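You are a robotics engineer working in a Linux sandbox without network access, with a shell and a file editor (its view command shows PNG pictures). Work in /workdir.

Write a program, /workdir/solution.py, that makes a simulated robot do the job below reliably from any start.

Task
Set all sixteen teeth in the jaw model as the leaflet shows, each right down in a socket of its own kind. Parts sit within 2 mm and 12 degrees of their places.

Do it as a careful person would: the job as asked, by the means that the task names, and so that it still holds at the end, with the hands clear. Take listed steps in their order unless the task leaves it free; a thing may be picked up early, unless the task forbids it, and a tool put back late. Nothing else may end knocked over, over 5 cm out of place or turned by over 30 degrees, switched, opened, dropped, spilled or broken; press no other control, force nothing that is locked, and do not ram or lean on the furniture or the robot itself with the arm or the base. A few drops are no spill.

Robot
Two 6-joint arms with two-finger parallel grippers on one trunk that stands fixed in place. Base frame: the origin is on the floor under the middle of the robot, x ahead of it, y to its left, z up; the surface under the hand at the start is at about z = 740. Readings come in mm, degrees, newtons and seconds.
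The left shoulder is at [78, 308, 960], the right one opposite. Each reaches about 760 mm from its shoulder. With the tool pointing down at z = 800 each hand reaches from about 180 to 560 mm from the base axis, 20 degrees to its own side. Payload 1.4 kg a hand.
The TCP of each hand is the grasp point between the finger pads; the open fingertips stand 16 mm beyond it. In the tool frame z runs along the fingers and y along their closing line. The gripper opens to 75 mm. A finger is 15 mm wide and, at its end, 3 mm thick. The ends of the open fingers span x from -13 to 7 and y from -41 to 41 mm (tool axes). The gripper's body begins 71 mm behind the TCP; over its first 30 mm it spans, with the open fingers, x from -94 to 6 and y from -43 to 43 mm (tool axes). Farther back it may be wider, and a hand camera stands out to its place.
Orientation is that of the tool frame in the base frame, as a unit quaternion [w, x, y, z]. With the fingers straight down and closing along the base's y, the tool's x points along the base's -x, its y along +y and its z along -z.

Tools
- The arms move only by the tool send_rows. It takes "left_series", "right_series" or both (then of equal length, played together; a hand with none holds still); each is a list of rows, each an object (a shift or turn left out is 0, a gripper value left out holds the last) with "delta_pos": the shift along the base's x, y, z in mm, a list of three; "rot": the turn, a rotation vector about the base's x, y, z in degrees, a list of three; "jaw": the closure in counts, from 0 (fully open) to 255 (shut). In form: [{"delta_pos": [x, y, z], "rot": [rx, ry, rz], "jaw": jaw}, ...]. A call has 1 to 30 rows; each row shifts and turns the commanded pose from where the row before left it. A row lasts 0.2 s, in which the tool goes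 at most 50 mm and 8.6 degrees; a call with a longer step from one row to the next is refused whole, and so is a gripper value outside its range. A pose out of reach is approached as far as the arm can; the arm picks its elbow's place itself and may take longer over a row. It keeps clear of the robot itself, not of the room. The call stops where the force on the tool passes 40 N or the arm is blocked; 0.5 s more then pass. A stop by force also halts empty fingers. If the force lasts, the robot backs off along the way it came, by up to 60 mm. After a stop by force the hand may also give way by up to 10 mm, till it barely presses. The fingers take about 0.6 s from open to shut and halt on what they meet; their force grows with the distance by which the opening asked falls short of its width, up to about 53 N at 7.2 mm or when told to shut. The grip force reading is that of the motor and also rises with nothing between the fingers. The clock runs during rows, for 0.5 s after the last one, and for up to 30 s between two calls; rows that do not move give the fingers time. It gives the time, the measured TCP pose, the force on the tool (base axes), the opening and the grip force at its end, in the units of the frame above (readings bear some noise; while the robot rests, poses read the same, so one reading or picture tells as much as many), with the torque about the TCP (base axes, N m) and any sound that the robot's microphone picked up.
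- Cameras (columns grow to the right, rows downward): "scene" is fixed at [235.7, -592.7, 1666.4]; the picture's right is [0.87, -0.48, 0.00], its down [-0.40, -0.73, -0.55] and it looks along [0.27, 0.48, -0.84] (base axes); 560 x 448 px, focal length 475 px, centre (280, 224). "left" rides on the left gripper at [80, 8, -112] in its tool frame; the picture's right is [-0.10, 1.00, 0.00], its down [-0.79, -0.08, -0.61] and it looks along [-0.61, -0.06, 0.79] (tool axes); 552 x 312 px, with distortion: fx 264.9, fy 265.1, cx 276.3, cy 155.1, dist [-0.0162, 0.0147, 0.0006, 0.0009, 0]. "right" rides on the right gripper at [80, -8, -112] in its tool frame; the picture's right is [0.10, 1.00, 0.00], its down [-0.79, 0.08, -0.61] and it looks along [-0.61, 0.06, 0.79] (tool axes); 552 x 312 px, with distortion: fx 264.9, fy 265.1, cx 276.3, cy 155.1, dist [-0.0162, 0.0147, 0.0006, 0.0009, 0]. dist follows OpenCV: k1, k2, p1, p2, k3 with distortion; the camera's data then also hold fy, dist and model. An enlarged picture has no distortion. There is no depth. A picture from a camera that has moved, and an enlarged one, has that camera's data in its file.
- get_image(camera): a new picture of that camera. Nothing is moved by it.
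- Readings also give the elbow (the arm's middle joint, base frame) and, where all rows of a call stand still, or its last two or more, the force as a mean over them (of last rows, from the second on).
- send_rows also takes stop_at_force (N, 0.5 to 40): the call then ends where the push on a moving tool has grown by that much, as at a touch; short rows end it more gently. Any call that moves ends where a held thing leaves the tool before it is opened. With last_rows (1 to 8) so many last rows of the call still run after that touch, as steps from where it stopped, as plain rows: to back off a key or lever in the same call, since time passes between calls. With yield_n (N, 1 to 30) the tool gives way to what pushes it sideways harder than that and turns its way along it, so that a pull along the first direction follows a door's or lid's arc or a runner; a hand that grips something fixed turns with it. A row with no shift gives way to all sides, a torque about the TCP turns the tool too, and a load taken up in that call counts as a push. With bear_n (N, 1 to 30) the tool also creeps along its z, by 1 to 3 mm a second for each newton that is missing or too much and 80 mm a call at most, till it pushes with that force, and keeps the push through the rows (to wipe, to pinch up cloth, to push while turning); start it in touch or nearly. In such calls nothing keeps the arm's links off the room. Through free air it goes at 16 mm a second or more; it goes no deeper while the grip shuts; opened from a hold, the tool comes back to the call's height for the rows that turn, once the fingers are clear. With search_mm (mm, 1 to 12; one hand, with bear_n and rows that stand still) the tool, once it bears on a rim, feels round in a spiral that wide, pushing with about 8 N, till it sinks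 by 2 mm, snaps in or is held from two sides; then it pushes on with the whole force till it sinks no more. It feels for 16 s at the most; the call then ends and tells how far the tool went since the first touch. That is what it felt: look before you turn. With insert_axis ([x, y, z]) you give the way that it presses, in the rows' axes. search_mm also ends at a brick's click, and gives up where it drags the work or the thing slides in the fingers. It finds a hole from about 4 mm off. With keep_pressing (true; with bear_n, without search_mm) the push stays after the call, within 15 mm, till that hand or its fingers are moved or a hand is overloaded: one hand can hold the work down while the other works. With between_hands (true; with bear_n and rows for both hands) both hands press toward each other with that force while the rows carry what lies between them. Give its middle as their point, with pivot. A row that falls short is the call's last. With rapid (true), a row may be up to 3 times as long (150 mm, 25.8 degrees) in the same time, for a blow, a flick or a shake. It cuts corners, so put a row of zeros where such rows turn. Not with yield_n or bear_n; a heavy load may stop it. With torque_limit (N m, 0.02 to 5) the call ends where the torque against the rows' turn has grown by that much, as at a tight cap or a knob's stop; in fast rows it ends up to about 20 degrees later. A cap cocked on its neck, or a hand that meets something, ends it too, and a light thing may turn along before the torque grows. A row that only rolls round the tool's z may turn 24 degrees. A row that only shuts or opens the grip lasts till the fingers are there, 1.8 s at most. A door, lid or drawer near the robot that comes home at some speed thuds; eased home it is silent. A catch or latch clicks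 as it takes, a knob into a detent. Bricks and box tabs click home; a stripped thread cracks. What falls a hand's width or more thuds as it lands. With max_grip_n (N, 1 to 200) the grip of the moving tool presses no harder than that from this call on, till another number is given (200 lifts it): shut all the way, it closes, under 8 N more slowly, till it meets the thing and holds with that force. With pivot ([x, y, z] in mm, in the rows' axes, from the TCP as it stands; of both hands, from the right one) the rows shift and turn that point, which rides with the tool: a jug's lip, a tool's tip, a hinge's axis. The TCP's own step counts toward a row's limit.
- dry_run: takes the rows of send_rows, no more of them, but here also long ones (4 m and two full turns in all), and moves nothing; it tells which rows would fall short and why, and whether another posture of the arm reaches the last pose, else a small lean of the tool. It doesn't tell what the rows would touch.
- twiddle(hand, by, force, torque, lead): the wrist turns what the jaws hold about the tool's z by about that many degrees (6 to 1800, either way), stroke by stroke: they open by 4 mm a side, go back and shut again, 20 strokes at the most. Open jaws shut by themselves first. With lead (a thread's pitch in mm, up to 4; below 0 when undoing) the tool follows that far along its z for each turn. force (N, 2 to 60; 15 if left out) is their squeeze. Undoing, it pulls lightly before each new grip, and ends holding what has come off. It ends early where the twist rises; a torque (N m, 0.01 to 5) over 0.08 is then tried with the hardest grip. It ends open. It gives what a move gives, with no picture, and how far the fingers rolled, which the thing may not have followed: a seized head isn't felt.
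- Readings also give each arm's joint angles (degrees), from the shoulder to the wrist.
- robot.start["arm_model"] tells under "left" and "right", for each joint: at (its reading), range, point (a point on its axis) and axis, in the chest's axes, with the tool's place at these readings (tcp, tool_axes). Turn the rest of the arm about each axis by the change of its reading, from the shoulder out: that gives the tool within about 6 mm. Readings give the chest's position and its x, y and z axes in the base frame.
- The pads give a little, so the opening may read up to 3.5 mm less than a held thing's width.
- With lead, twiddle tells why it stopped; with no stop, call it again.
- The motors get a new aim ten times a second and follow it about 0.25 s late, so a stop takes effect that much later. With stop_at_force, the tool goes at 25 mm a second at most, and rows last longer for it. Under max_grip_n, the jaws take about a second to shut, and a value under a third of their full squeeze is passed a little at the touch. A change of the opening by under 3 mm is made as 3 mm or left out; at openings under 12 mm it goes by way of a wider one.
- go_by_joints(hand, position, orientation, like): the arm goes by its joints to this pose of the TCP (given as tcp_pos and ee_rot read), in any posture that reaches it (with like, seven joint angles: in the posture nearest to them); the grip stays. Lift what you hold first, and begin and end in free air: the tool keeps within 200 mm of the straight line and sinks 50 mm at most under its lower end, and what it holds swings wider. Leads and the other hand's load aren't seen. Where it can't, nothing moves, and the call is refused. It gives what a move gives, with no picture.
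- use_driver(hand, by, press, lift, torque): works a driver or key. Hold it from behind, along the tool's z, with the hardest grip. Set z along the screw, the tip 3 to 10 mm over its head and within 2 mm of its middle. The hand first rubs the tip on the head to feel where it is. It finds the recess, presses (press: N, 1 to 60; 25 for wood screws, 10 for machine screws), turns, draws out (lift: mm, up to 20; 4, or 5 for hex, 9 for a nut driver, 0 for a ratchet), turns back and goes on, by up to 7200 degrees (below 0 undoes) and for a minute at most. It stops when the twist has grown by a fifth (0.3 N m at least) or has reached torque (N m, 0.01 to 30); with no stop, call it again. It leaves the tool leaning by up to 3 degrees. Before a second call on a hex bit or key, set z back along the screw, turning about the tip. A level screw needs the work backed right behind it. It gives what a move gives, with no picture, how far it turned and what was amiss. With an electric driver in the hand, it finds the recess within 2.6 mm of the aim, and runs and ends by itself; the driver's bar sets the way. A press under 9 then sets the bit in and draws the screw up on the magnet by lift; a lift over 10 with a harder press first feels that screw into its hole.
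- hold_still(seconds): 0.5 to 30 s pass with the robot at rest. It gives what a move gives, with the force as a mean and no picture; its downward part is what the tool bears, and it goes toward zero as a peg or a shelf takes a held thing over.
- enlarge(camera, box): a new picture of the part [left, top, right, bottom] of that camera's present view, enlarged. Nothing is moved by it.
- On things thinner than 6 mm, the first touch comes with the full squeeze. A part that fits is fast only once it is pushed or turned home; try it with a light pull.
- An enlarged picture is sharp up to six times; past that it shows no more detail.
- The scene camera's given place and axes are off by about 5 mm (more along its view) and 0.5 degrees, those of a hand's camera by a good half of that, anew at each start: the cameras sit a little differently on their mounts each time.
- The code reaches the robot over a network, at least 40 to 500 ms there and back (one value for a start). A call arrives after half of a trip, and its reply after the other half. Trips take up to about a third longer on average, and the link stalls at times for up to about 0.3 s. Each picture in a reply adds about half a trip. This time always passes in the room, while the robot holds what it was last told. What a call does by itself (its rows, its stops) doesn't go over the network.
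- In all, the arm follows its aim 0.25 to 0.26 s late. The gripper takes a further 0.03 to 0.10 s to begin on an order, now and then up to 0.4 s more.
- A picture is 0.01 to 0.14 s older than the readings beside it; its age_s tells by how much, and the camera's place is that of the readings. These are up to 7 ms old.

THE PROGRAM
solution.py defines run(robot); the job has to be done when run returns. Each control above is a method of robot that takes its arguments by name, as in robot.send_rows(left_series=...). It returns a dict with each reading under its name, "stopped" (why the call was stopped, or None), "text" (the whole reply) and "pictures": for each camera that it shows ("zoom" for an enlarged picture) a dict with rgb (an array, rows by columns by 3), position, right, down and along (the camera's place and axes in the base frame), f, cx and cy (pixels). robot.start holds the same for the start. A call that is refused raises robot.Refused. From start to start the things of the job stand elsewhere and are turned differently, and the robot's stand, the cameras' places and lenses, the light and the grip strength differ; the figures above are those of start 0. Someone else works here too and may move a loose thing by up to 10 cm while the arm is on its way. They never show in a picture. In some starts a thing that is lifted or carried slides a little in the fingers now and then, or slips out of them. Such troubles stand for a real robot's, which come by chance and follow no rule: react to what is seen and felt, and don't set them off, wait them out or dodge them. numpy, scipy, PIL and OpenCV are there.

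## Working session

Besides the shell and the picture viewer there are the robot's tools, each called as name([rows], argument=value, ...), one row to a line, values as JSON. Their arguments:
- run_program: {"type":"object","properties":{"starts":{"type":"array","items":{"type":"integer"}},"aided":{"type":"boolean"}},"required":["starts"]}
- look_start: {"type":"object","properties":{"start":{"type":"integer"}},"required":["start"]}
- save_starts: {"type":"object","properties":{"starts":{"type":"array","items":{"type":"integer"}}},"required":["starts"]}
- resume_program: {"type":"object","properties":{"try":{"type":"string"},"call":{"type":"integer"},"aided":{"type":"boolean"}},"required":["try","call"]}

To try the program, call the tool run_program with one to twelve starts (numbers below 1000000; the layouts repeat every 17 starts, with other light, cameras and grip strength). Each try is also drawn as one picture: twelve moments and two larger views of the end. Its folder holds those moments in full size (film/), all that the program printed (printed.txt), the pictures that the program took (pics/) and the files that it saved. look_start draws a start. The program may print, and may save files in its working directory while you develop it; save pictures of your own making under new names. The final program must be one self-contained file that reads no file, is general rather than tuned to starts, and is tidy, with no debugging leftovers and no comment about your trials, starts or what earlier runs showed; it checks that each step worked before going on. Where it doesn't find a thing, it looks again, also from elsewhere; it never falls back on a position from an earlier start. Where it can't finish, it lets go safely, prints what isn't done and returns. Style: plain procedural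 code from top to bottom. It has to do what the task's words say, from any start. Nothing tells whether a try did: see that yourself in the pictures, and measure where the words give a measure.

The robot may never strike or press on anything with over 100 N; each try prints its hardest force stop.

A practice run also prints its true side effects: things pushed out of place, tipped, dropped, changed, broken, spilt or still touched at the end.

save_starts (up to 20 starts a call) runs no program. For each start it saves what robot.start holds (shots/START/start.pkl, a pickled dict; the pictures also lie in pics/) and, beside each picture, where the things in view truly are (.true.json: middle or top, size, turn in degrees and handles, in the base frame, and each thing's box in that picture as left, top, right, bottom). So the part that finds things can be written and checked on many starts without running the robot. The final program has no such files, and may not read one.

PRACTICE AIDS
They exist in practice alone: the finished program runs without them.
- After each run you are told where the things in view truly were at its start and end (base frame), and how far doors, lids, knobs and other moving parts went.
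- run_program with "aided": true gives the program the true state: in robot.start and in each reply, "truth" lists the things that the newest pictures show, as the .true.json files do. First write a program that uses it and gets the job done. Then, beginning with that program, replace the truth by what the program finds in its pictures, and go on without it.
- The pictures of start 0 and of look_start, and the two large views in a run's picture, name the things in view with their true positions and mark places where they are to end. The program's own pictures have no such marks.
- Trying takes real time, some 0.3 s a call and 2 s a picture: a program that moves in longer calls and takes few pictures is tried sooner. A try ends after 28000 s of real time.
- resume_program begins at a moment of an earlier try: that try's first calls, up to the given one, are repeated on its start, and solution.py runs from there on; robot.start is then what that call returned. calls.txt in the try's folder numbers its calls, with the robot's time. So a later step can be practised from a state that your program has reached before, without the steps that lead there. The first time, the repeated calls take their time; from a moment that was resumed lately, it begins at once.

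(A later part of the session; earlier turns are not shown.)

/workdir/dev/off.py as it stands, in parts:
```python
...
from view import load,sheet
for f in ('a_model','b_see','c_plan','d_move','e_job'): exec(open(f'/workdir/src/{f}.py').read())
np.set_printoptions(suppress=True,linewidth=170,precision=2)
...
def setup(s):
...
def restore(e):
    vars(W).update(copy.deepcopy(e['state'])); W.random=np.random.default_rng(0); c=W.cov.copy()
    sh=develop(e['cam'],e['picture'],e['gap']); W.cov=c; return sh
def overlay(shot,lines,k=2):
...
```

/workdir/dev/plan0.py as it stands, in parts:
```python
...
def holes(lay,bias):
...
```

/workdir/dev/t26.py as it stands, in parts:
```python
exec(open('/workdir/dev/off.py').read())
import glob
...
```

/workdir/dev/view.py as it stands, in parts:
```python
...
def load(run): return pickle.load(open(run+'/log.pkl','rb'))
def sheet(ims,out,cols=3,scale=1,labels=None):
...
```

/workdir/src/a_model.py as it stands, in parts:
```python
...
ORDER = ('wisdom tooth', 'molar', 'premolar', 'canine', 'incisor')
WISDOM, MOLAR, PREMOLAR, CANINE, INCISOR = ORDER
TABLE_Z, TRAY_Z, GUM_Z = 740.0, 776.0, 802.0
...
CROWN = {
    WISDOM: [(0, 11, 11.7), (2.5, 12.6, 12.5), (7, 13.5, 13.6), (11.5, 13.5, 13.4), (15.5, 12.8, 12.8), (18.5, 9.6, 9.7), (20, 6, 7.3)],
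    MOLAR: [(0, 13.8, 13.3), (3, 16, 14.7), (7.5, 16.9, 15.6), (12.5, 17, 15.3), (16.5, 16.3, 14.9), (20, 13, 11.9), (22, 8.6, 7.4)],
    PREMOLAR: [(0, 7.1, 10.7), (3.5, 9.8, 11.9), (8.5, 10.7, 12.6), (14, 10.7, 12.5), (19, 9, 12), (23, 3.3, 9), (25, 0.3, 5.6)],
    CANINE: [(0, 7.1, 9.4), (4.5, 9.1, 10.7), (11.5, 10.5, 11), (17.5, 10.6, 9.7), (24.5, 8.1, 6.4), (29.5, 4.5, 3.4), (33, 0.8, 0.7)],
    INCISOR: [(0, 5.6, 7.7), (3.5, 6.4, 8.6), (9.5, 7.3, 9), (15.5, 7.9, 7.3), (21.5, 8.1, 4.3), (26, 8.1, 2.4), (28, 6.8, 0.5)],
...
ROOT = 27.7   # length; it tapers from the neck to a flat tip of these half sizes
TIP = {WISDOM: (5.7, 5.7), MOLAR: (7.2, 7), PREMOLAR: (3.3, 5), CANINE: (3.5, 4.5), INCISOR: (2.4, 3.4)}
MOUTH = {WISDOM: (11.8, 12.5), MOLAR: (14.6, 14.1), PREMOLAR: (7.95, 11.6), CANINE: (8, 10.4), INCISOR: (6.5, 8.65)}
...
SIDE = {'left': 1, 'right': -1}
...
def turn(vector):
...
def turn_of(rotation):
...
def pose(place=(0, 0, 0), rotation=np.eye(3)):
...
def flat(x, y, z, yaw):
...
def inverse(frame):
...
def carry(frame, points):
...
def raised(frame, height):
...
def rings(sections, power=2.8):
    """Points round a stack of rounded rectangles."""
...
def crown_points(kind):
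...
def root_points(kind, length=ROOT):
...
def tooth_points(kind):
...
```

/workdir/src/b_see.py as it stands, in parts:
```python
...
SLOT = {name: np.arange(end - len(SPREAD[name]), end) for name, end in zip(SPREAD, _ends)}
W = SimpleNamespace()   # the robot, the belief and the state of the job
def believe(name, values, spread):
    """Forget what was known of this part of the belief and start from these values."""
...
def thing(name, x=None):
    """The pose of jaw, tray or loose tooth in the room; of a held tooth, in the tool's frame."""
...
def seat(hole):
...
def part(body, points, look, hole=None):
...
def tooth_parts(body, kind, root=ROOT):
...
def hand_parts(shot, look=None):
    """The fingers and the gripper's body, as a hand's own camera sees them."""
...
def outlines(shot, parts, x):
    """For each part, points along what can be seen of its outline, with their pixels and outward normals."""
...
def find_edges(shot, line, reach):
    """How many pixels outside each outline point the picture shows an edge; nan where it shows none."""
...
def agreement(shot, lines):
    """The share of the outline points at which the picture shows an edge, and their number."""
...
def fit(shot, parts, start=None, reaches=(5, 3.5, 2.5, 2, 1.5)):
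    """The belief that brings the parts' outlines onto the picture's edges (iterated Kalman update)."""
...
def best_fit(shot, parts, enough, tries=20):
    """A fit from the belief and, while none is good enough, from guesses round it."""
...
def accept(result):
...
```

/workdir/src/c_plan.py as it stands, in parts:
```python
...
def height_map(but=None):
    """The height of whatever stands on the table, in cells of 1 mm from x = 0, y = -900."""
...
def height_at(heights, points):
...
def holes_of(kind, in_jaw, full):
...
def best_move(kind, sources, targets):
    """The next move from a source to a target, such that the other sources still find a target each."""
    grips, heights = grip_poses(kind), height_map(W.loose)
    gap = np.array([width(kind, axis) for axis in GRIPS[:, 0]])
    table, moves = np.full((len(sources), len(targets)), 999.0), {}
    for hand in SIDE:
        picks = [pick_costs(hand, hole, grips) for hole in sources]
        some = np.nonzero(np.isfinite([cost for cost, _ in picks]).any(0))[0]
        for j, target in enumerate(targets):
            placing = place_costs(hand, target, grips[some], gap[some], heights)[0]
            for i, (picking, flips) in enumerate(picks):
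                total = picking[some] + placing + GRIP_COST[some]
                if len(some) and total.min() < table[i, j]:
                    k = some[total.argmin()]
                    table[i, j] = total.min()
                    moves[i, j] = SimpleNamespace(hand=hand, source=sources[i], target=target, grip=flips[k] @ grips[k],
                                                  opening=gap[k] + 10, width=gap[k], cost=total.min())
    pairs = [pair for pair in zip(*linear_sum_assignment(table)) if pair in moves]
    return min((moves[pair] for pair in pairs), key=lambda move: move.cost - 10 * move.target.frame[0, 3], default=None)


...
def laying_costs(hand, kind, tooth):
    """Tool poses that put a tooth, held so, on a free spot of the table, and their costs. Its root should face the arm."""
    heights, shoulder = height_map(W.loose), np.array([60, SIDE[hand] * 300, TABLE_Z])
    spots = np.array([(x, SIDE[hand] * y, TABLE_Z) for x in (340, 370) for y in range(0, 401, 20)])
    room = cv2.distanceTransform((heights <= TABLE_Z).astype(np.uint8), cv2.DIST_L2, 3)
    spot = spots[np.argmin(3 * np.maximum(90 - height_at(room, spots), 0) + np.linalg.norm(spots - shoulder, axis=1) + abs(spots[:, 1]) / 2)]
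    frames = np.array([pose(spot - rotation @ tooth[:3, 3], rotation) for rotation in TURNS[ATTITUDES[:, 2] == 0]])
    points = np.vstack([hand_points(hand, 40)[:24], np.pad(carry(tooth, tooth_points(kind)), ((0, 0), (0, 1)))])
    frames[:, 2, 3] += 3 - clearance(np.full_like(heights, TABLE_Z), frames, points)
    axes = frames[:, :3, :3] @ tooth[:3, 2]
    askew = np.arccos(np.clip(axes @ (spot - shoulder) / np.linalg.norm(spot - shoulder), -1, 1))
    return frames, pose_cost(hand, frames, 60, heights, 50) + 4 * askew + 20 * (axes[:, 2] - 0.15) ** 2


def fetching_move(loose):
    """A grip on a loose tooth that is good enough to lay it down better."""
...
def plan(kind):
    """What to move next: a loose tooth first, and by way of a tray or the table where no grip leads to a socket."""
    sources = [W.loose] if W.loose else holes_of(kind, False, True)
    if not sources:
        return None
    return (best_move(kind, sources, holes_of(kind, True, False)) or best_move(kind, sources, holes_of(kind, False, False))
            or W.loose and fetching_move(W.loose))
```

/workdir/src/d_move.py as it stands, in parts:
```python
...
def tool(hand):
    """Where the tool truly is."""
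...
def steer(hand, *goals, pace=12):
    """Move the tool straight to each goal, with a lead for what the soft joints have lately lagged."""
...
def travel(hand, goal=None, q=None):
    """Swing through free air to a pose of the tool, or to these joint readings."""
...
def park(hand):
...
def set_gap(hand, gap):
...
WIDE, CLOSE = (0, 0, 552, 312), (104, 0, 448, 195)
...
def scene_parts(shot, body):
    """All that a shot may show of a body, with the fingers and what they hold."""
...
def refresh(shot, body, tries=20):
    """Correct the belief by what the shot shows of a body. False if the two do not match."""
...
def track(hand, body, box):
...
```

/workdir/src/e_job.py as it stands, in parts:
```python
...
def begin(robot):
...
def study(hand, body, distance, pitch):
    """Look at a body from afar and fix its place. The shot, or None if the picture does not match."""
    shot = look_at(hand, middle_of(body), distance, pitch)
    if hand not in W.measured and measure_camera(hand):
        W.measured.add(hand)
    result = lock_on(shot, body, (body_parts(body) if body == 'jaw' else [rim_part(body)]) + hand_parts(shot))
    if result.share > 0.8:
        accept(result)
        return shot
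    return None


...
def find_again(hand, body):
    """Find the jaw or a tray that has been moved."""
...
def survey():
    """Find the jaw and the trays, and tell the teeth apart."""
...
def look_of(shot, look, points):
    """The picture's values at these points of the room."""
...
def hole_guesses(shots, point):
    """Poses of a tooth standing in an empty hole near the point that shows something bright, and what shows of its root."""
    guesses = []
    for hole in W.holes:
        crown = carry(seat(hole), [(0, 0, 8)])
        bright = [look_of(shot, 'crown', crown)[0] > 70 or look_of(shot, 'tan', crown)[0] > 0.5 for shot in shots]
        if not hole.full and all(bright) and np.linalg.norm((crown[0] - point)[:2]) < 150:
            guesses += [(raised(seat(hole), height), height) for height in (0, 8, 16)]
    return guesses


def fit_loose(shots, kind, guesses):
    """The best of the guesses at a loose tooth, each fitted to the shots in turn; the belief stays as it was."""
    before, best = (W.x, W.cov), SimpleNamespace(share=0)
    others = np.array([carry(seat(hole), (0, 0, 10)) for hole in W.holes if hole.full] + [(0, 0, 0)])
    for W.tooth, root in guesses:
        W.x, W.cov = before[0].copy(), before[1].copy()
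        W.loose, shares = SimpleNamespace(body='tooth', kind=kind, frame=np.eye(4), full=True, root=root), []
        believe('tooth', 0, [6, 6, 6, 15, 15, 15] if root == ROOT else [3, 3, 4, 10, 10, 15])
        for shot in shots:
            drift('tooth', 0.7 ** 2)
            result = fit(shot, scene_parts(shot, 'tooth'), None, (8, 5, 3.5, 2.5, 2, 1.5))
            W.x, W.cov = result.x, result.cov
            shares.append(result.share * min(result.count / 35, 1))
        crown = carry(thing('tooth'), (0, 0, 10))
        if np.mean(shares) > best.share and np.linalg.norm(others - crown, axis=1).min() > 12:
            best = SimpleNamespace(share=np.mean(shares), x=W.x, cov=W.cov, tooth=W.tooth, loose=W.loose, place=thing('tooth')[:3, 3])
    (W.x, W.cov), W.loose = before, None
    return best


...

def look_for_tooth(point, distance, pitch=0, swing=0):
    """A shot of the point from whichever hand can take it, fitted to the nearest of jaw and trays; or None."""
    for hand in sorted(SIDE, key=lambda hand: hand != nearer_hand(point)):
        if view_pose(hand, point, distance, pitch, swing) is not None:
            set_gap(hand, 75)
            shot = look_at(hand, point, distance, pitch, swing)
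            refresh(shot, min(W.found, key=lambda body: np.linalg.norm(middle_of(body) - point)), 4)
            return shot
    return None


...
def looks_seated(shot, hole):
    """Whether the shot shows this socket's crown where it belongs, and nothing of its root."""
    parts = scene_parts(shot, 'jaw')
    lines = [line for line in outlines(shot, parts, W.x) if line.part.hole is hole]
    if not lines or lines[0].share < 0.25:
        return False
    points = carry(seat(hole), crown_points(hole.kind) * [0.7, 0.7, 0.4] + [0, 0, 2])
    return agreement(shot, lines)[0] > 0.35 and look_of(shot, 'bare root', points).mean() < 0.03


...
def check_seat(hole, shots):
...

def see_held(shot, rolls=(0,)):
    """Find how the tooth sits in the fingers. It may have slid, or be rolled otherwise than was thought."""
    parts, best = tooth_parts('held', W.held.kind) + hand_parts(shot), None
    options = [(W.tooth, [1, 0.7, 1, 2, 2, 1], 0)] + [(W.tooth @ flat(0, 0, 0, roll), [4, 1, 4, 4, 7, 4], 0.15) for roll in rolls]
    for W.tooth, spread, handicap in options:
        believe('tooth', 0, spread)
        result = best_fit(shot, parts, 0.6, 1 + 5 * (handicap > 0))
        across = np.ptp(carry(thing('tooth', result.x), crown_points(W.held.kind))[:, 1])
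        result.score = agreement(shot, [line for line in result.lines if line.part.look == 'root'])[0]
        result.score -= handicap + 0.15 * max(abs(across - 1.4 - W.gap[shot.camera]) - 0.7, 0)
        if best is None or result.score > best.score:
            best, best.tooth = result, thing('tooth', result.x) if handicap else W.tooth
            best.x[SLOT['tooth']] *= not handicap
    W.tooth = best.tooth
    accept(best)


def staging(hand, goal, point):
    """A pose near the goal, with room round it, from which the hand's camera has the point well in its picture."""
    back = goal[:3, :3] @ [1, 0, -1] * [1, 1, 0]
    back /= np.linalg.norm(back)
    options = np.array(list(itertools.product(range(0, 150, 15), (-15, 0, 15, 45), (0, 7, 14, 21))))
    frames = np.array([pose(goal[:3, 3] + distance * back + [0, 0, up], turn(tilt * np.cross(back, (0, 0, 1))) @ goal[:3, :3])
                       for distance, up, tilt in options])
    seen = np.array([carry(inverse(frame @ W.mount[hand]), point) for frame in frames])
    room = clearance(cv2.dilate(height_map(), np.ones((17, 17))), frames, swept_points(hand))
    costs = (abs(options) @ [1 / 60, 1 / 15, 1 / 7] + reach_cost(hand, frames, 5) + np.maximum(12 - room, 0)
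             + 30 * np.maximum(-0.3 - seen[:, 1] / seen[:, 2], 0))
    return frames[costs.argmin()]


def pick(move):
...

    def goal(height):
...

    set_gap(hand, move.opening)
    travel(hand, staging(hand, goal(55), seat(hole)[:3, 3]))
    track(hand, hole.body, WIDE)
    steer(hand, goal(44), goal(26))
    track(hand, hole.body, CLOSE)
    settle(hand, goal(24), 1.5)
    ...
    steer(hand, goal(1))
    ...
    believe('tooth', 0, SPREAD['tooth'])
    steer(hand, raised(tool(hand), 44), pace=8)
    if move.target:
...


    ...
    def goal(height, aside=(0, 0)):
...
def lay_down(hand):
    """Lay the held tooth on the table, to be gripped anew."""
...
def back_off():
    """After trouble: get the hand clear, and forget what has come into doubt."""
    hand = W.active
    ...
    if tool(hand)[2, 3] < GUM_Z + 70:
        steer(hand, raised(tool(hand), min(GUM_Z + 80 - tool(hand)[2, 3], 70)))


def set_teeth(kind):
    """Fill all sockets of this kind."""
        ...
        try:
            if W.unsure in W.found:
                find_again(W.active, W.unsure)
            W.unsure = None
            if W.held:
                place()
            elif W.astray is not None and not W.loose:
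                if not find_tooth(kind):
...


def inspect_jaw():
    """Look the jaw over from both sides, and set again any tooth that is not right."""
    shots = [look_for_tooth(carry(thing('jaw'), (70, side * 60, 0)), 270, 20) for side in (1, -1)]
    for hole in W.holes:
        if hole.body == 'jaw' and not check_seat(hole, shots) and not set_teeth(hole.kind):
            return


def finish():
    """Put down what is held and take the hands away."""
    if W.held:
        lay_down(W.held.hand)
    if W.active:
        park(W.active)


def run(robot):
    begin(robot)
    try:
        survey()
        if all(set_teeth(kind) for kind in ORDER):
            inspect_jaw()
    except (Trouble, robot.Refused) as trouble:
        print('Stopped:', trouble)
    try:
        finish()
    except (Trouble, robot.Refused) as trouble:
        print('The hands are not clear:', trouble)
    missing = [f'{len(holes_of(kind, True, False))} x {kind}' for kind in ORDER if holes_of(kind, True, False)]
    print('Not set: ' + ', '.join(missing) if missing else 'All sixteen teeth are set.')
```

```bash
cd /workdir && cat > dev/ed.py <<'E'
def sub(f,*pairs):
    p=f'/workdir/src/{f}.py' if '/' not in f else f; s=open(p).read()
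    for a,b in zip(pairs[::2],pairs[1::2]):
        assert s.count(a)>=1,(f,a[:70]); s=s.replace(a,b)
    open(p,'w').write(s)
def between(f,a,b,new):
    p=f'/workdir/src/{f}.py'; s=open(p).read(); i=s.index(a); j=s.index(b,i) if b else len(s)
    open(p,'w').write(s[:i]+new+s[j:])
E
python3 - <<'E'
exec(open('/workdir/dev/ed.py').read())
sub('c_plan',
"""    pairs = [pair for pair in zip(*linear_sum_assignment(table)) if pair in moves]
""","""    pairs = [pair for pair in zip(*linear_sum_assignment(table)) if pair in moves and W.loose in (None, sources[pair[0]])]
""",
"""    sources = [W.loose] if W.loose else holes_of(kind, False, True)
    if not sources:
        return None
    return (best_move(kind, sources, holes_of(kind, True, False)) or best_move(kind, sources, holes_of(kind, False, False))
            or W.loose and fetching_move(W.loose))
""","""    waiting, sockets, spare = holes_of(kind, False, True), holes_of(kind, True, False), holes_of(kind, False, False)
    if W.loose:
        return best_move(kind, [W.loose] + waiting, sockets) or best_move(kind, [W.loose], spare) or fetching_move(W.loose)
    return waiting and (best_move(kind, waiting, sockets) or best_move(kind, waiting, spare))
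""",
"W.loose in (None, sources[pair[0]])","(pair[0] == 0 or not W.loose)",
'"""The next move from a source to a target, such that the other sources still find a target each."""','"""The next move from a source to a target, such that the others still find one each. A loose tooth is the first source."""',
"""    spots = np.array([(x, SIDE[hand] * y, TABLE_Z) for x in (340, 370) for y in range(0, 401, 20)])
    room = cv2.distanceTransform((heights <= TABLE_Z).astype(np.uint8), cv2.DIST_L2, 3)
    spot = spots[np.argmin(3 * np.maximum(90 - height_at(room, spots), 0) + np.linalg.norm(spots - shoulder, axis=1) + abs(spots[:, 1]) / 2)]
""","""    spots = np.array([(x, SIDE[hand] * y, TABLE_Z) for x in (325, 350) for y in range(0, 261, 20)])
    reach = np.linalg.norm(spots - shoulder, axis=1)
    room = cv2.distanceTransform((heights <= TABLE_Z).astype(np.uint8), cv2.DIST_L2, 3)
    beyond = height_at(room, spots + 50 * (spots - shoulder) / reach[:, None])
    spot = spots[np.argmin(3 * np.maximum(85 - beyond, 0) + abs(reach - 330) + abs(spots[:, 1]) / 4)]
""")
sub('e_job',
"result.share > 0.8:","result.share > 0.7:",
"look_for_tooth","view_of",
"            set_gap(hand, 75)\n            shot = look_at","            if W.gap[hand] < 70:\n                set_gap(hand, 75)\n            shot = look_at",
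"""        crown = carry(seat(hole), [(0, 0, 8)])
        bright = [look_of(shot, 'crown', crown)[0] > 70 or look_of(shot, 'tan', crown)[0] > 0.5 for shot in shots]
""","""        crown = carry(seat(hole), [(0, 0, 12)])
        bright = [look_of(shot, 'crown', crown) > 70 + 70 * look_of(shot, 'gum', crown) or look_of(shot, 'tan', crown) > 0.5 for shot in shots]
""",
"""    for W.tooth, root in guesses:
        W.x, W.cov = before[0].copy(), before[1].copy()
""","""    for frame, root in guesses:
        W.x, W.cov, W.tooth = before[0].copy(), before[1].copy(), frame
""",
"""    points = carry(seat(hole), crown_points(hole.kind) * [0.7, 0.7, 0.4] + [0, 0, 2])
    return agreement(shot, lines)[0] > 0.35 and look_of(shot, 'bare root', points).mean() < 0.03
""","""    neck = rings([np.multiply(CROWN[hole.kind][0], 0.85) + [z, 0, 0] for z in (1.5, 3, 5)])
    return agreement(shot, lines)[0] > 0.35 and look_of(shot, 'bare root', carry(seat(hole), neck)).sum() < 3
""",
"""    parts = scene_parts(shot, 'jaw')
    lines = [line for line in outlines(shot, parts, W.x) if""","""    lines = [line for line in outlines(shot, scene_parts(shot, 'jaw'), W.x) if""",
"""    set_gap(hand, move.opening)
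    travel(hand, staging(hand, goal(55), seat(hole)[:3, 3]))
    track(hand, hole.body, WIDE)
    steer(hand, goal(44), goal(26))
""","""    clear = max(44, GUM_Z + 35 - goal(0)[2, 3]) if W.loose else 44
    set_gap(hand, move.opening)
    travel(hand, staging(hand, goal(clear + 11), seat(hole)[:3, 3]))
    track(hand, hole.body, WIDE)
    steer(hand, goal(clear), goal(26))
""",
"steer(hand, raised(tool(hand), 44), pace=8)","steer(hand, raised(tool(hand), clear), pace=8)",
"""        steer(hand, raised(tool(hand), min(GUM_Z + 80 - tool(hand)[2, 3], 70)))
""","""        steer(hand, raised(tool(hand), GUM_Z + 80 - tool(hand)[2, 3]))
    if W.unsure in W.found:
        find_again(hand, W.unsure)
    W.unsure = None
""",
"""            if W.unsure in W.found:
                find_again(W.active, W.unsure)
            W.unsure = None
            if W.held:""","""            if W.held:""",
"elif W.astray is not None and not W.loose:","elif W.astray is not None:",
"and forget what has come into doubt","and look again for what has come into doubt")
between('e_job','def see_held','def staging','''def see_held(shot, rolls=(0,)):
    """Find how the tooth sits in the fingers. It may have slid, or be rolled otherwise than was thought."""
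    parts, thought, best = tooth_parts('held', W.held.kind) + hand_parts(shot), W.tooth, None
    for roll, slid in [(0, False)] * (len(rolls) == 1) + [(roll, True) for roll in rolls]:
        W.tooth = thought @ flat(0, 0, 0, roll)
        believe('tooth', 0, [4, 1, 4, 4, 7, 4] if slid else [1, 0.7, 1, 2, 2, 1])
        result = best_fit(shot, parts, 0.65, 6) if slid else fit(shot, parts)
        offsets = [find_edges(shot, line, 2) / line.scale for line in result.lines if line.part.look == 'root']
        misfit = abs(np.ptp(carry(thing('tooth', result.x), crown_points(W.held.kind))[:, 1]) - 1.4 - W.gap[shot.camera])
        result.score = np.nan_to_num(np.exp(-np.concatenate(offsets + [[np.nan]]) ** 2 / 0.5)).mean() - 0.15 * (slid + max(misfit - 0.7, 0))
        if best is None or result.score > best.score:
            best, best.tooth = result, thing('tooth', result.x) if slid else thought
            best.x[SLOT['tooth']] *= not slid
    W.tooth = best.tooth
    accept(best)


''')
between('e_job','def inspect_jaw',None,'''def inspect_jaw():
    """Look the jaw over from both sides, and set again any tooth that is not right."""
    doubtful = [hole for hole in W.holes if hole.body == 'jaw']
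    for side in (1, -1):
        shot = view_of(carry(thing('jaw'), (70, side * 60, 0)), 270, 20)
        doubtful = [hole for hole in doubtful if not (shot and looks_seated(shot, hole))]
    for hole in doubtful:
        if not check_seat(hole, []) and not set_teeth(hole.kind):
            break


def work():
    survey()
    if all(set_teeth(kind) for kind in ORDER):
        inspect_jaw()


def empty_hands():
    if W.held:
        lay_down(W.held.hand)


def clear_hands():
    if W.active:
        park(W.active)


def run(robot):
    begin(robot)
    for step in (work, empty_hands, clear_hands):
        try:
            step()
        except (Trouble, robot.Refused) as trouble:
            print('Stopped:', trouble)
    missing = [f'{len(holes_of(kind, True, False))} x {kind}' for kind in ORDER if holes_of(kind, True, False)]
    print('Not set: ' + ', '.join(missing) if missing else 'All sixteen teeth are set.')
''')
sub('/workdir/dev/off.py',"    vars(W).update(copy.deepcopy(e['state']));","    W.loose=W.astray=W.unsure=None; vars(W).update(copy.deepcopy(e['state']));")
E
cat > dev/t27.py <<'E'
exec(open('/workdir/dev/off.py').read())
import glob
slid=[];seat_=[];ims=[];lab=[];roll={};n=0
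for run in sorted(glob.glob('/workdir/runs/014_*')):
    L=load(run)
    for i in range(1,len(L)-1):
        a,b=L[i-1]['state'],L[i]['state']
        new=[k for k in range(16) if b['holes'][k].full and not a['holes'][k].full]
        if new and L[i]['tag']=='track':
            sh=restore(L[i]); ok=refresh(sh,'jaw') and looks_seated(sh,W.holes[new[0]]); seat_.append(ok)
            if not ok: ims.append(overlay(sh,[l for l in outlines(sh,scene_parts(sh,'jaw'),W.x) if l.part.hole is W.holes[new[0]]],1)[:230,150:400]); lab.append(f'seat {run[-8:]} {i}')
        if b['held'] and L[i]['rgb'].shape[0]!=448 and L[i]['picture']['f']>400:
            sh=restore(L[i]); W.gap[sh.camera]=L[i]['gap']; t=W.tooth; see_held(sh); n+=1
            if W.tooth is not t:
                d=inverse(t)@thing('tooth'); ims.append(overlay(sh,outlines(sh,tooth_parts('held',W.held.kind)+hand_parts(sh),W.x),1)[30:260,150:400]); lab.append(f'{run[-8:]} {i}\n{d[:3,3].round(1)} {turn_of(d[:3,:3]).round(0)}')
            if L[i]['tag']=='pick':
                sh=restore(L[i]); t=W.tooth; see_held(sh,(0,90)); roll.setdefault(W.held.kind,[]).append(abs((inverse(t)@W.tooth)[0,0])>0.7)
print(n,'held pictures; seat ok',sum(seat_),len(seat_),{k:(int(sum(v)),len(v)) for k,v in roll.items()}); sheet(ims,'/workdir/pics/m.png',6,1,lab)
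E
time python3 dev/t27.py
```

```text
279 held pictures; seat ok 124 124 {'wisdom tooth': (14, 18), 'molar': (36, 36), 'premolar': (32, 32), 'canine': (16, 16), 'incisor': (32, 32)}
real	0m45.215s
user	1m21.910s
sys	0m0.504s
```

View /workdir/pics/m.png

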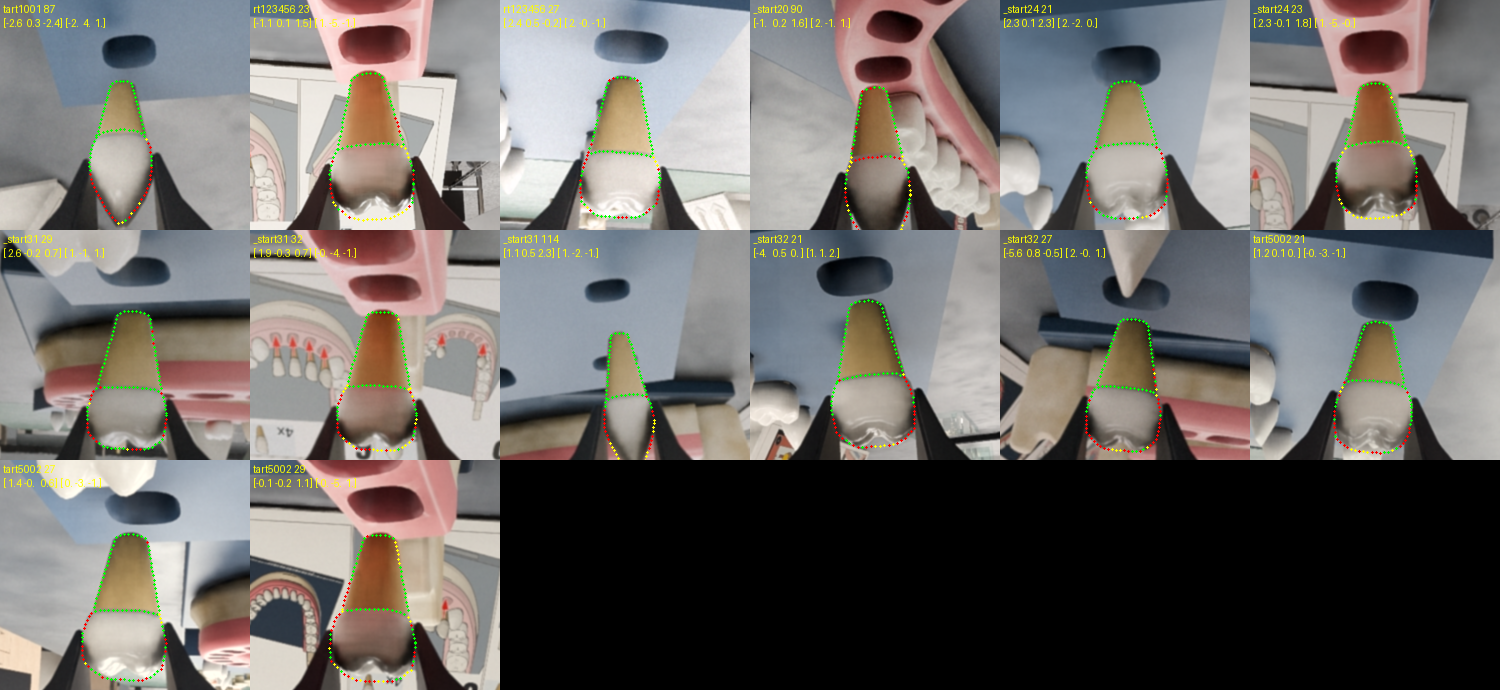

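```bash
cd /workdir && cat > dev/t28.py <<'E'
exec(open('/workdir/dev/off.py').read())
import glob
res={}
for run in sorted(glob.glob('/workdir/runs/01[45]_*')):
    L=load(run)
    for i in range(1,len(L)-1):
        b=L[i]['state']
        if b['held'] and L[i]['tag']=='pick' and L[i]['gap']>10:
            sh=restore(L[i]); kind=W.held.kind; believe('tooth',0,[1,.7,1,2,2,1]); parts=tooth_parts('held',kind)+hand_parts(sh); r=fit(sh,parts)
            axis=int(abs(W.tooth[1,0])>0.7); l=[l for l in r.lines if l.part.look=='root']
            if not l: continue
            l=l[0]; o=find_edges(sh,l,3)/l.scale; z=l.points[:,2]; side=abs(l.normal[:,0])>0.8
            row=[np.nanmean([np.nanmedian(o[side&(z>lo)&(z<hi)&(s*l.normal[:,0]>0)]) for s in (1,-1)]) for lo,hi in ((-8,-1),(-18,-9),(-27,-19))]+[np.nanmedian(o[(z<-27)&~side]),np.nanmedian(o[(z>-1)&~side])]
            res.setdefault((kind,axis),[]).append(row+[L[i]['gap']])
            if kind==WISDOM: print(run[-9:],i,axis,np.array(row),L[i]['gap'],round(np.degrees(np.arccos(-W.tooth[2,2]))))
for k,v in sorted(res.items()): print(k,len(v),np.nanmedian(v,0),np.nanstd(v,0))
E
python3 -W ignore dev/t28.py
```

```text
start1001 21 0 [-0.3  -0.15 -0.23 -0.75   nan] 25.8 45
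start1001 27 0 [-0.79 -0.19 -0.15 -0.45   nan] 25.5 45
art123456 21 0 [-0.11  0.   -0.23 -0.6    nan] 25.8 45
art123456 27 0 [-0.19 -0.49 -0.52 -0.97   nan] 26.0 49
4_start20 21 1 [-0.08 -0.08  0.15 -0.3    nan] 25.8 42
4_start20 27 0 [-0.75 -0.15 -0.3  -0.53   nan] 25.8 48
4_start24 21 0 [-0.26 -0.23 -0.3  -1.05   nan] 25.8 36
4_start24 27 0 [ 0.07  0.   -0.45 -0.6    nan] 25.8 42
4_start29 21 0 [ 0.    0.15 -0.22 -0.3    nan] 25.8 42
4_start29 27 0 [-0.11  0.08  0.   -0.6    nan] 25.8 45
4_start30 21 0 [-0.38 -0.15 -0.08 -0.75   nan] 25.9 51
4_start30 27 1 [-0.38 -0.64 -0.6  -0.83   nan] 25.7 51
4_start31 22 0 [ 0.04 -0.07 -0.11 -0.3    nan] 25.8 30
4_start31 29 0 [-0.07 -0.37 -0.45 -0.9    nan] 26.5 52
4_start32 21 0 [-0.49 -0.41 -0.53 -1.42   nan] 25.6 45
4_start32 27 0 [-0.9  -0.68 -0.3  -1.5    nan] 25.6 45
start5002 21 0 [-0.45 -0.38 -0.3  -0.75   nan] 25.8 36
start5002 27 0 [-0.41 -0.45 -0.64 -0.83   nan] 26.4 49
15_start0 21 0 [-0.38 -0.45 -0.45 -0.9    nan] 25.8 39
15_start0 24 1 [ 1.2  -0.41 -0.49 -1.05 -0.3 ] 25.8 63
5_start30 21 0 [-0.34 -0.3  -0.15 -0.9    nan] 25.7 51
5_start30 24 1 [-0.52 -0.52 -0.75 -0.15   nan] 25.9 51
15_start5 21 0 [ 0.    0.22 -0.22 -0.3    nan] 25.8 39
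15_start5 27 0 [ 0.41 -0.64 -0.45 -1.05   nan] 26.5 49
15_start8 21 0 [-0.15 -0.3  -0.15 -0.3    nan] 26.0 36
15_start8 24 0 [-0.15 -0.22 -0.15 -0.45   nan] 26.0 36
('canine', 0) 22 [-0.23 -0.19 -0.07 -0.3    nan 20.9 ] [0.16 0.18 0.18 0.18  nan 0.14]
('canine', 1) 1 [ 0.04  0.04  0.07 -0.3    nan 19.9 ] [ 0.  0.  0.  0. nan  0.]
('incisor', 0) 37 [-0.08  0.    0.04 -0.3    nan 16.9 ] [0.16 0.11 0.15 0.4   nan 0.16]
('incisor', 1) 1 [-0.15  0.    0.11  1.95   nan 15.4 ] [ 0.  0.  0.  0. nan  0.]
('molar', 0) 40 [ 0.36  0.26  0.09  0.15   nan 29.9 ] [0.32 0.34 0.41 0.42  nan 0.12]
('molar', 1) 1 [ 0.11  0.23  0.45 -0.15   nan 32.8 ] [ 0.  0.  0.  0. nan  0.]
('premolar', 0) 38 [-0.08  0.    0.07 -0.3    nan 23.85] [0.15 0.13 0.15 0.15  nan 0.09]
('wisdom tooth', 0) 22 [-0.22 -0.23 -0.26 -0.75   nan 25.8 ] [0.3  0.23 0.16 0.33  nan 0.26]
('wisdom tooth', 1) 4 [-0.23 -0.47 -0.54 -0.56 -0.3  25.8 ] [0.68 0.21 0.34 0.37 0.   0.07]
```

```bash
cd /workdir && python3 - <<'E'
exec(open('/workdir/dev/ed.py').read())
sub('a_model',"WISDOM: [(0, 11, 11.7)","WISDOM: [(0, 10.8, 11.5)","WISDOM: (5.7, 5.7)","WISDOM: (5.1, 5.3)")
sub('e_job',"[4, 1, 4, 4, 7, 4] if slid","[3, 1, 3, 4, 7, 4] if slid")
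E
cat > dev/t29.py <<'E'
exec(open('/workdir/dev/off.py').read())
rnd=np.random.default_rng(int(sys.argv[2]))
def lying(kind,x,y,yaw,roll,z):
    best=None
    for tilt in np.arange(0,25,0.5):
        R=turn([0,0,yaw])@turn([0,90-tilt,0])@turn([0,0,roll]); c=carry(pose((0,0,0),R),crown_points(kind))[:,2].min(); r=carry(pose((0,0,0),R),root_points(kind)[24:])[:,2].min()
        if best is None or abs(c-r)<best[0]: best=(abs(c-r),pose((x,y,z-min(c,r)),R))
    return best[1]
for s in eval(sys.argv[1]):
    setup(s); t0=time.time(); out=[]
    for kind in ORDER:
        first=True
        while holes_of(kind,True,False):
            m=plan(kind); m.source.full=False
            if rnd.random()<0.3:
                H=height_map()
                while True:
                    u=rnd.random(); p=(u*seat(m.source)[:2,3]+(1-u)*seat(m.target)[:2,3])+rnd.normal(0,70,2); z=float(height_at(H,p))
                    T=lying(kind,*p,rnd.uniform(0,360),rnd.choice([0,90]),z); P=carry(T,tooth_points(kind))
                    if z<803 and (height_at(H,P)==z).all(): break
                txt=f"{kind[:3]}@{p.round().astype(int).tolist()},{z:.0f}:"
                for rounds in range(4):
                    W.tooth=T; W.x[SLOT['tooth']]=0; W.loose=SimpleNamespace(body='tooth',kind=kind,frame=np.eye(4),full=True,root=ROOT)
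                    n=plan(kind); W.loose=None
                    if not n: txt+='NONE'; break
                    if n.target: txt+=f"{n.hand[0]}>{n.target.body[0]}{n.cost:.0f}"; break
                    F,C=laying_costs(n.hand,kind,inverse(n.grip)); txt+=f"{n.hand[0]}F{n.cost:.0f}/{C.min():.0f} "
                    G=F[C.argmin()]@inverse(n.grip); a=G[:3,2]
                    T=lying(kind,*G[:2,3],np.degrees(np.arctan2(a[1],a[0])),0 if abs(G[2,0])>abs(G[2,1]) else 90,TABLE_Z)
                out.append(txt.replace(', ',','))
            m.target.full=True
    print(s,' | '.join(out),round(time.time()-t0),flush=True)
E
(timeout 560 python3 dev/t29.py "range(0,17,2)" 1 > /tmp/a.txt 2>&1 &) ; timeout 560 python3 dev/t29.py "range(1,17,2)" 2 > /tmp/b.txt 2>&1; sleep 20; cat /tmp/a.txt /tmp/b.txt
```

```text
0 mol@[546,-387],740:r>j6 | mol@[535,-218],740:rF0/5 r>j1 | pre@[642,89],740:lF2/6 l>t3 | can@[513,154],740:lF4/1 l>j5 | inc@[573,217],776:lF0/1 r>j4 15
2 mol@[676,56],753:lF6/3 l>j3 | mol@[645,-44],802:rF1/4 r>j4 | pre@[639,208],740:lF4/1 l>j11 | pre@[554,-128],740:rF2/1 r>j11 | can@[513,101],753:lF2/3 r>j1 | inc@[672,70],753:NONE | inc@[460,141],740:lF0/1 r>j4 22
4 wis@[604,-237],740:rF0/1 l>j5 | mol@[546,-296],776:rF0/0 r>j3 | can@[646,-475],740:rF5/1 l>j4 | inc@[504,-220],740:rF0/1 l>j3 | inc@[405,11],740:r>j3 20
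6 mol@[676,-80],740:rF1/7 r>j3 | mol@[553,308],740:l>j14 | mol@[601,-174],740:rF5/1 l>j1 | pre@[426,-113],740:lF4/1 r>j1 | inc@[491,230],740:lF5/1 r>j5 | inc@[576,52],753:lF8/6 l>j5 17
8 mol@[636,116],740:lF0/7 l>j1 | mol@[668,92],740:lF1/3 r>j1 | mol@[356,-171],740:rF0/4 r>j1 | pre@[341,-282],776:r>j6 | inc@[472,293],776:lF4/1 r>j11 | inc@[484,202],776:l>j4 21
10 wis@[616,-228],740:rF2/1 r>j4 | wis@[424,181],740:l>j3 | mol@[552,-278],776:r>j3 | mol@[443,-276],740:rF4/1 r>j8 | can@[444,-222],740:rF0/5 r>j1 | inc@[669,-237],740:rF3/6 r>j3 | inc@[508,-152],753:rF1/4 r>j4 21
12 wis@[698,-251],740:rF4/1 r>j2 | wis@[518,195],776:lF1/4 l>j4 | mol@[647,-198],740:rF3/1 r>j7 | pre@[574,183],776:l>j6 | pre@[432,-8],740:rF0/1 l>j1 | can@[414,-152],740:r>j9 18
14 wis@[436,9],740:lF0/0 r>j2 | mol@[365,-363],740:r>j11 | mol@[497,78],740:rF4/1 l>j1 | can@[471,74],740:r>j4 | can@[596,240],776:l>t4 13
1 wis@[575,-320],740:rF1/5 r>j3 | wis@[584,157],740:lF0/1 l>j5 | mol@[550,235],740:lF4/1 l>j8 | pre@[364,-119],740:l>j3 | inc@[459,201],776:lF0/1 r>j3 | inc@[423,131],740:lF0/1 l>j11 19
3 wis@[699,114],740:NONE | inc@[327,-280],740:lF2/4 l>j3 13
5 wis@[599,293],776:l>j4 | mol@[627,-135],740:rF1/1 r>j7 | pre@[353,-115],740:r>j2 | can@[403,259],740:lF0/5 l>j1 | can@[557,-287],776:rF0/1 l>j4 14
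7 wis@[415,91],740:lF0/0 l>j2 | wis@[656,177],753:lF0/2 l>j7 | mol@[280,501],740:l>j7 | mol@[547,-32],740:rF2/0 l>j7 | pre@[580,-189],740:rF0/1 l>j1 | can@[422,122],740:lF3/0 r>j1 | inc@[495,-224],776:rF0/1 l>j11 19
9 mol@[466,190],753:r>j9 | mol@[597,-225],740:rF0/6 r>j2 | can@[427,235],740:r>j14 15
11 wis@[442,318],776:l>j4 | wis@[551,7],753:rF4/0 l>j8 | mol@[290,-164],740:r>j3 | pre@[482,270],740:lF0/5 l>j3 | pre@[568,129],753:lF0/1 l>j10 | pre@[451,-107],776:l>j17 | can@[295,220],740:r>j12 | inc@[488,-191],776:r>j10 | inc@[379,395],776:l>j7 20
13 mol@[603,303],740:lF3/1 l>j3 | mol@[339,-201],740:l>j1 | pre@[497,368],776:l>j4 | can@[445,409],776:l>j4 | can@[516,-106],776:rF0/1 l>j4 | inc@[434,406],776:l>j11 18
15 wis@[629,-145],740:rF3/1 r>j2 | mol@[702,-209],740:rF3/4 r>j3 | mol@[419,249],740:l>j11 | pre@[584,-158],740:rF0/1 r>j10 | inc@[448,174],740:lF4/1 r>j10 | inc@[508,112],753:lF0/7 l>j4 | inc@[611,-263],776:rF0/1 l>j4 20
```

```bash
cd /workdir && ls && cat build.sh && wc -l src/* dev/hooks.py dev/e5.py && cat dev/hooks.py dev/e5.py
```

```text
__pycache__
build.sh
dev
lay.py
mont.py
pics
runs
shots
solution.py
src
start0
#!/bin/bash
cd /workdir; cat src/a_model.py src/b_see.py src/c_plan.py src/d_move.py src/e_job.py > solution.py
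for f in "$@"; do cat dev/$f.py >> solution.py; done
python3 -m py_compile solution.py && wc -l solution.py
  159 src/a_model.py
  343 src/b_see.py
  212 src/c_plan.py
  171 src/d_move.py
  486 src/e_job.py
   67 dev/hooks.py
   17 dev/e5.py
 1455 total


# ======== development hooks
import pickle, copy, sys, traceback, time
np.set_printoptions(suppress=True, linewidth=170, precision=2)
_LOG = []; _MOV = []; _F = open('trace.txt', 'w'); _T = {'t': 0, 'n': 0}
def _say(*a): print(*a, file=_F, flush=True)
def _hname(h): return f"{h.body}#{[id(o) for o in W.holes].index(id(h))}:{h.kind[:3]}"
def _state(): return copy.deepcopy({k: v for k, v in vars(W).items() if k not in ('robot', 'random')})
_develop = develop
def develop(camera, picture, gap):
    shot = _develop(camera, picture, gap)
    shot.index = len(_LOG)
    _LOG.append(dict(picture={k: v for k, v in picture.items()}, cam=camera, gap=gap, rgb=picture['rgb'], state=_state(), tag=sys._getframe(2).f_code.co_name, fits=[], truth=_T.get('truth'), call=_T.get('calls')))
    return shot
_accept = accept
def accept(r):
    if _LOG:
        _LOG[r.shot.index]['fits'].append([(l.part.look, l.uv) for l in r.lines])
    d = ''
    for b in sorted({l.part.body for l in r.lines}):
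        p = np.concatenate([l.points for l in r.lines if l.part.body == b]).mean(0)
        a0, a1 = in_camera(r.shot, b, W.x), in_camera(r.shot, b, r.x)
        d += f" {b} moved {carry(inverse(a0) @ a1, p) - p}"
        if b in ('held', 'tooth'): d += f" x {r.x[SLOT['tooth']]}"
    _say(f"   pic {r.shot.index} {sys._getframe(1).f_code.co_name} share {r.share:.2f}/{r.count} att {getattr(r, 'attempt', '')}{d}")
    _accept(r)
_fit = fit
def fit(shot, *a, **k):
    r = _fit(shot, *a, **k); r.shot = shot; return r
_note = note
def note(reply):
    _T['t'] = reply['time']; _T['n'] += 1; _T['r'] = reply
    if reply.get('stopped'): _say('   STOP', reply['stopped'], reply['text'][:300].replace('\n', ' '))
    elif 'text' in reply and any(w in reply['text'] for w in ('short', 'sound', 'heard', 'thud', 'click')): _say('   TEXT', [l for l in reply['text'].split('\n') if any(w in l for w in ('short', 'sound', 'heard', 'thud', 'click'))])
    _note(reply)
    if hasattr(W, 'command'): _MOV.append((reply['time'], {h: (W.command[h].copy(), W.read[h].copy(), reply[h + '_joint angles'], reply[h + '_wrist_force']) for h in SIDE}, W.active))
    return reply
_steer = steer
def steer(hand, *goals, **k):
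    goal = goals[-1]; before = goal[:3, 3] - tool(hand)[:3, 3]
    ok = _steer(hand, *goals, **k); t = tool(hand)
    _say(f"      steer {before} -> {goal[:3, 3] - t[:3, 3]} rot {turn_of(goal[:3, :3] @ t[:3, :3].T)} F {_T['r'][hand + '_wrist_force']} gap {W.gap[hand]} t {_T['t']}")
    return ok
class _Robot:
    def __init__(s, r): s.r = r; s.start = r.start; s.Refused = r.Refused
    def __getattr__(s, n):
        def f(**k):
            rep = getattr(s.r, n)(**k); _T['calls'] = _T.get('calls', 0) + 1; _T['truth'] = rep.get('truth'); return rep
        return f
_pick = pick
def pick(move):
    _say(f"PICK call {_T['calls']} t {_T['t']} {move.hand} {_hname(move.source)} -> {_hname(move.target)} {move.style} cost {move.cost:.1f} seat {seat(move.source)[:3, 3]} -> {seat(move.target)[:3, 3]}")
    return _pick(move)
_place_costs = place_costs
def place_costs(hand, hole, grips, *a):
    c, f = _place_costs(hand, hole, grips, *a)
    if len(grips) == 1: _say(f"  PLACE cost {c} at {f[0][:3, 3]} rot {turn_of(f[0][:3, :3])} gap {W.gap[hand]}")
    return c, f
_run = run
def run(robot):
    try: (experiment if 'experiment' in globals() else _run)(_Robot(robot))
    except BaseException: print(traceback.format_exc()[-200:]); _say(traceback.format_exc())
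    finally:
        _say('END', _T['t'], {k: W.x[v].round(1).tolist() for k, v in SLOT.items()})
        _say('SEATS', [(h.kind[:3], seat(h)[:3, 3].round(1).tolist(), round(turn_of(seat(h)[:3, :3])[2])) for h in W.holes if h.body == 'jaw'])
        pickle.dump(_LOG, open('log.pkl', 'wb')); pickle.dump(_MOV, open('mov.pkl', 'wb'))


_DROP = {'rows': None}
class _Dropper:
    """Opens the fingers for a moment after so many rows, and reports it like a slip."""
    def __init__(s, r): s.r = r; s.start = r.start; s.Refused = r.Refused
    def __getattr__(s, n): return getattr(s.r, n)
    def send_rows(s, **k):
        key = [a for a in k if a.endswith('_series')][0]; rows = k[key]
        if _DROP['rows'] is None or not W.held or any('jaw' in r for r in rows): return s.r.send_rows(**k)
        if _DROP['rows'] >= len(rows):
            _DROP['rows'] -= len(rows); return s.r.send_rows(**k)
        n = _DROP['rows']; _DROP['rows'] = None
        rows = [dict(r) for r in rows[:n + 3]]; rows[n]['jaw'] = int(255 * (1 - (W.gap[key[:-7]] + 9) / 75))
        s.r.send_rows(**{key: rows}); rep = s.r.send_rows(**{key: [{'jaw': 255}]})
        rep['stopped'] = 'stopped in row 1: the held thing left the tool'
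        return rep
```

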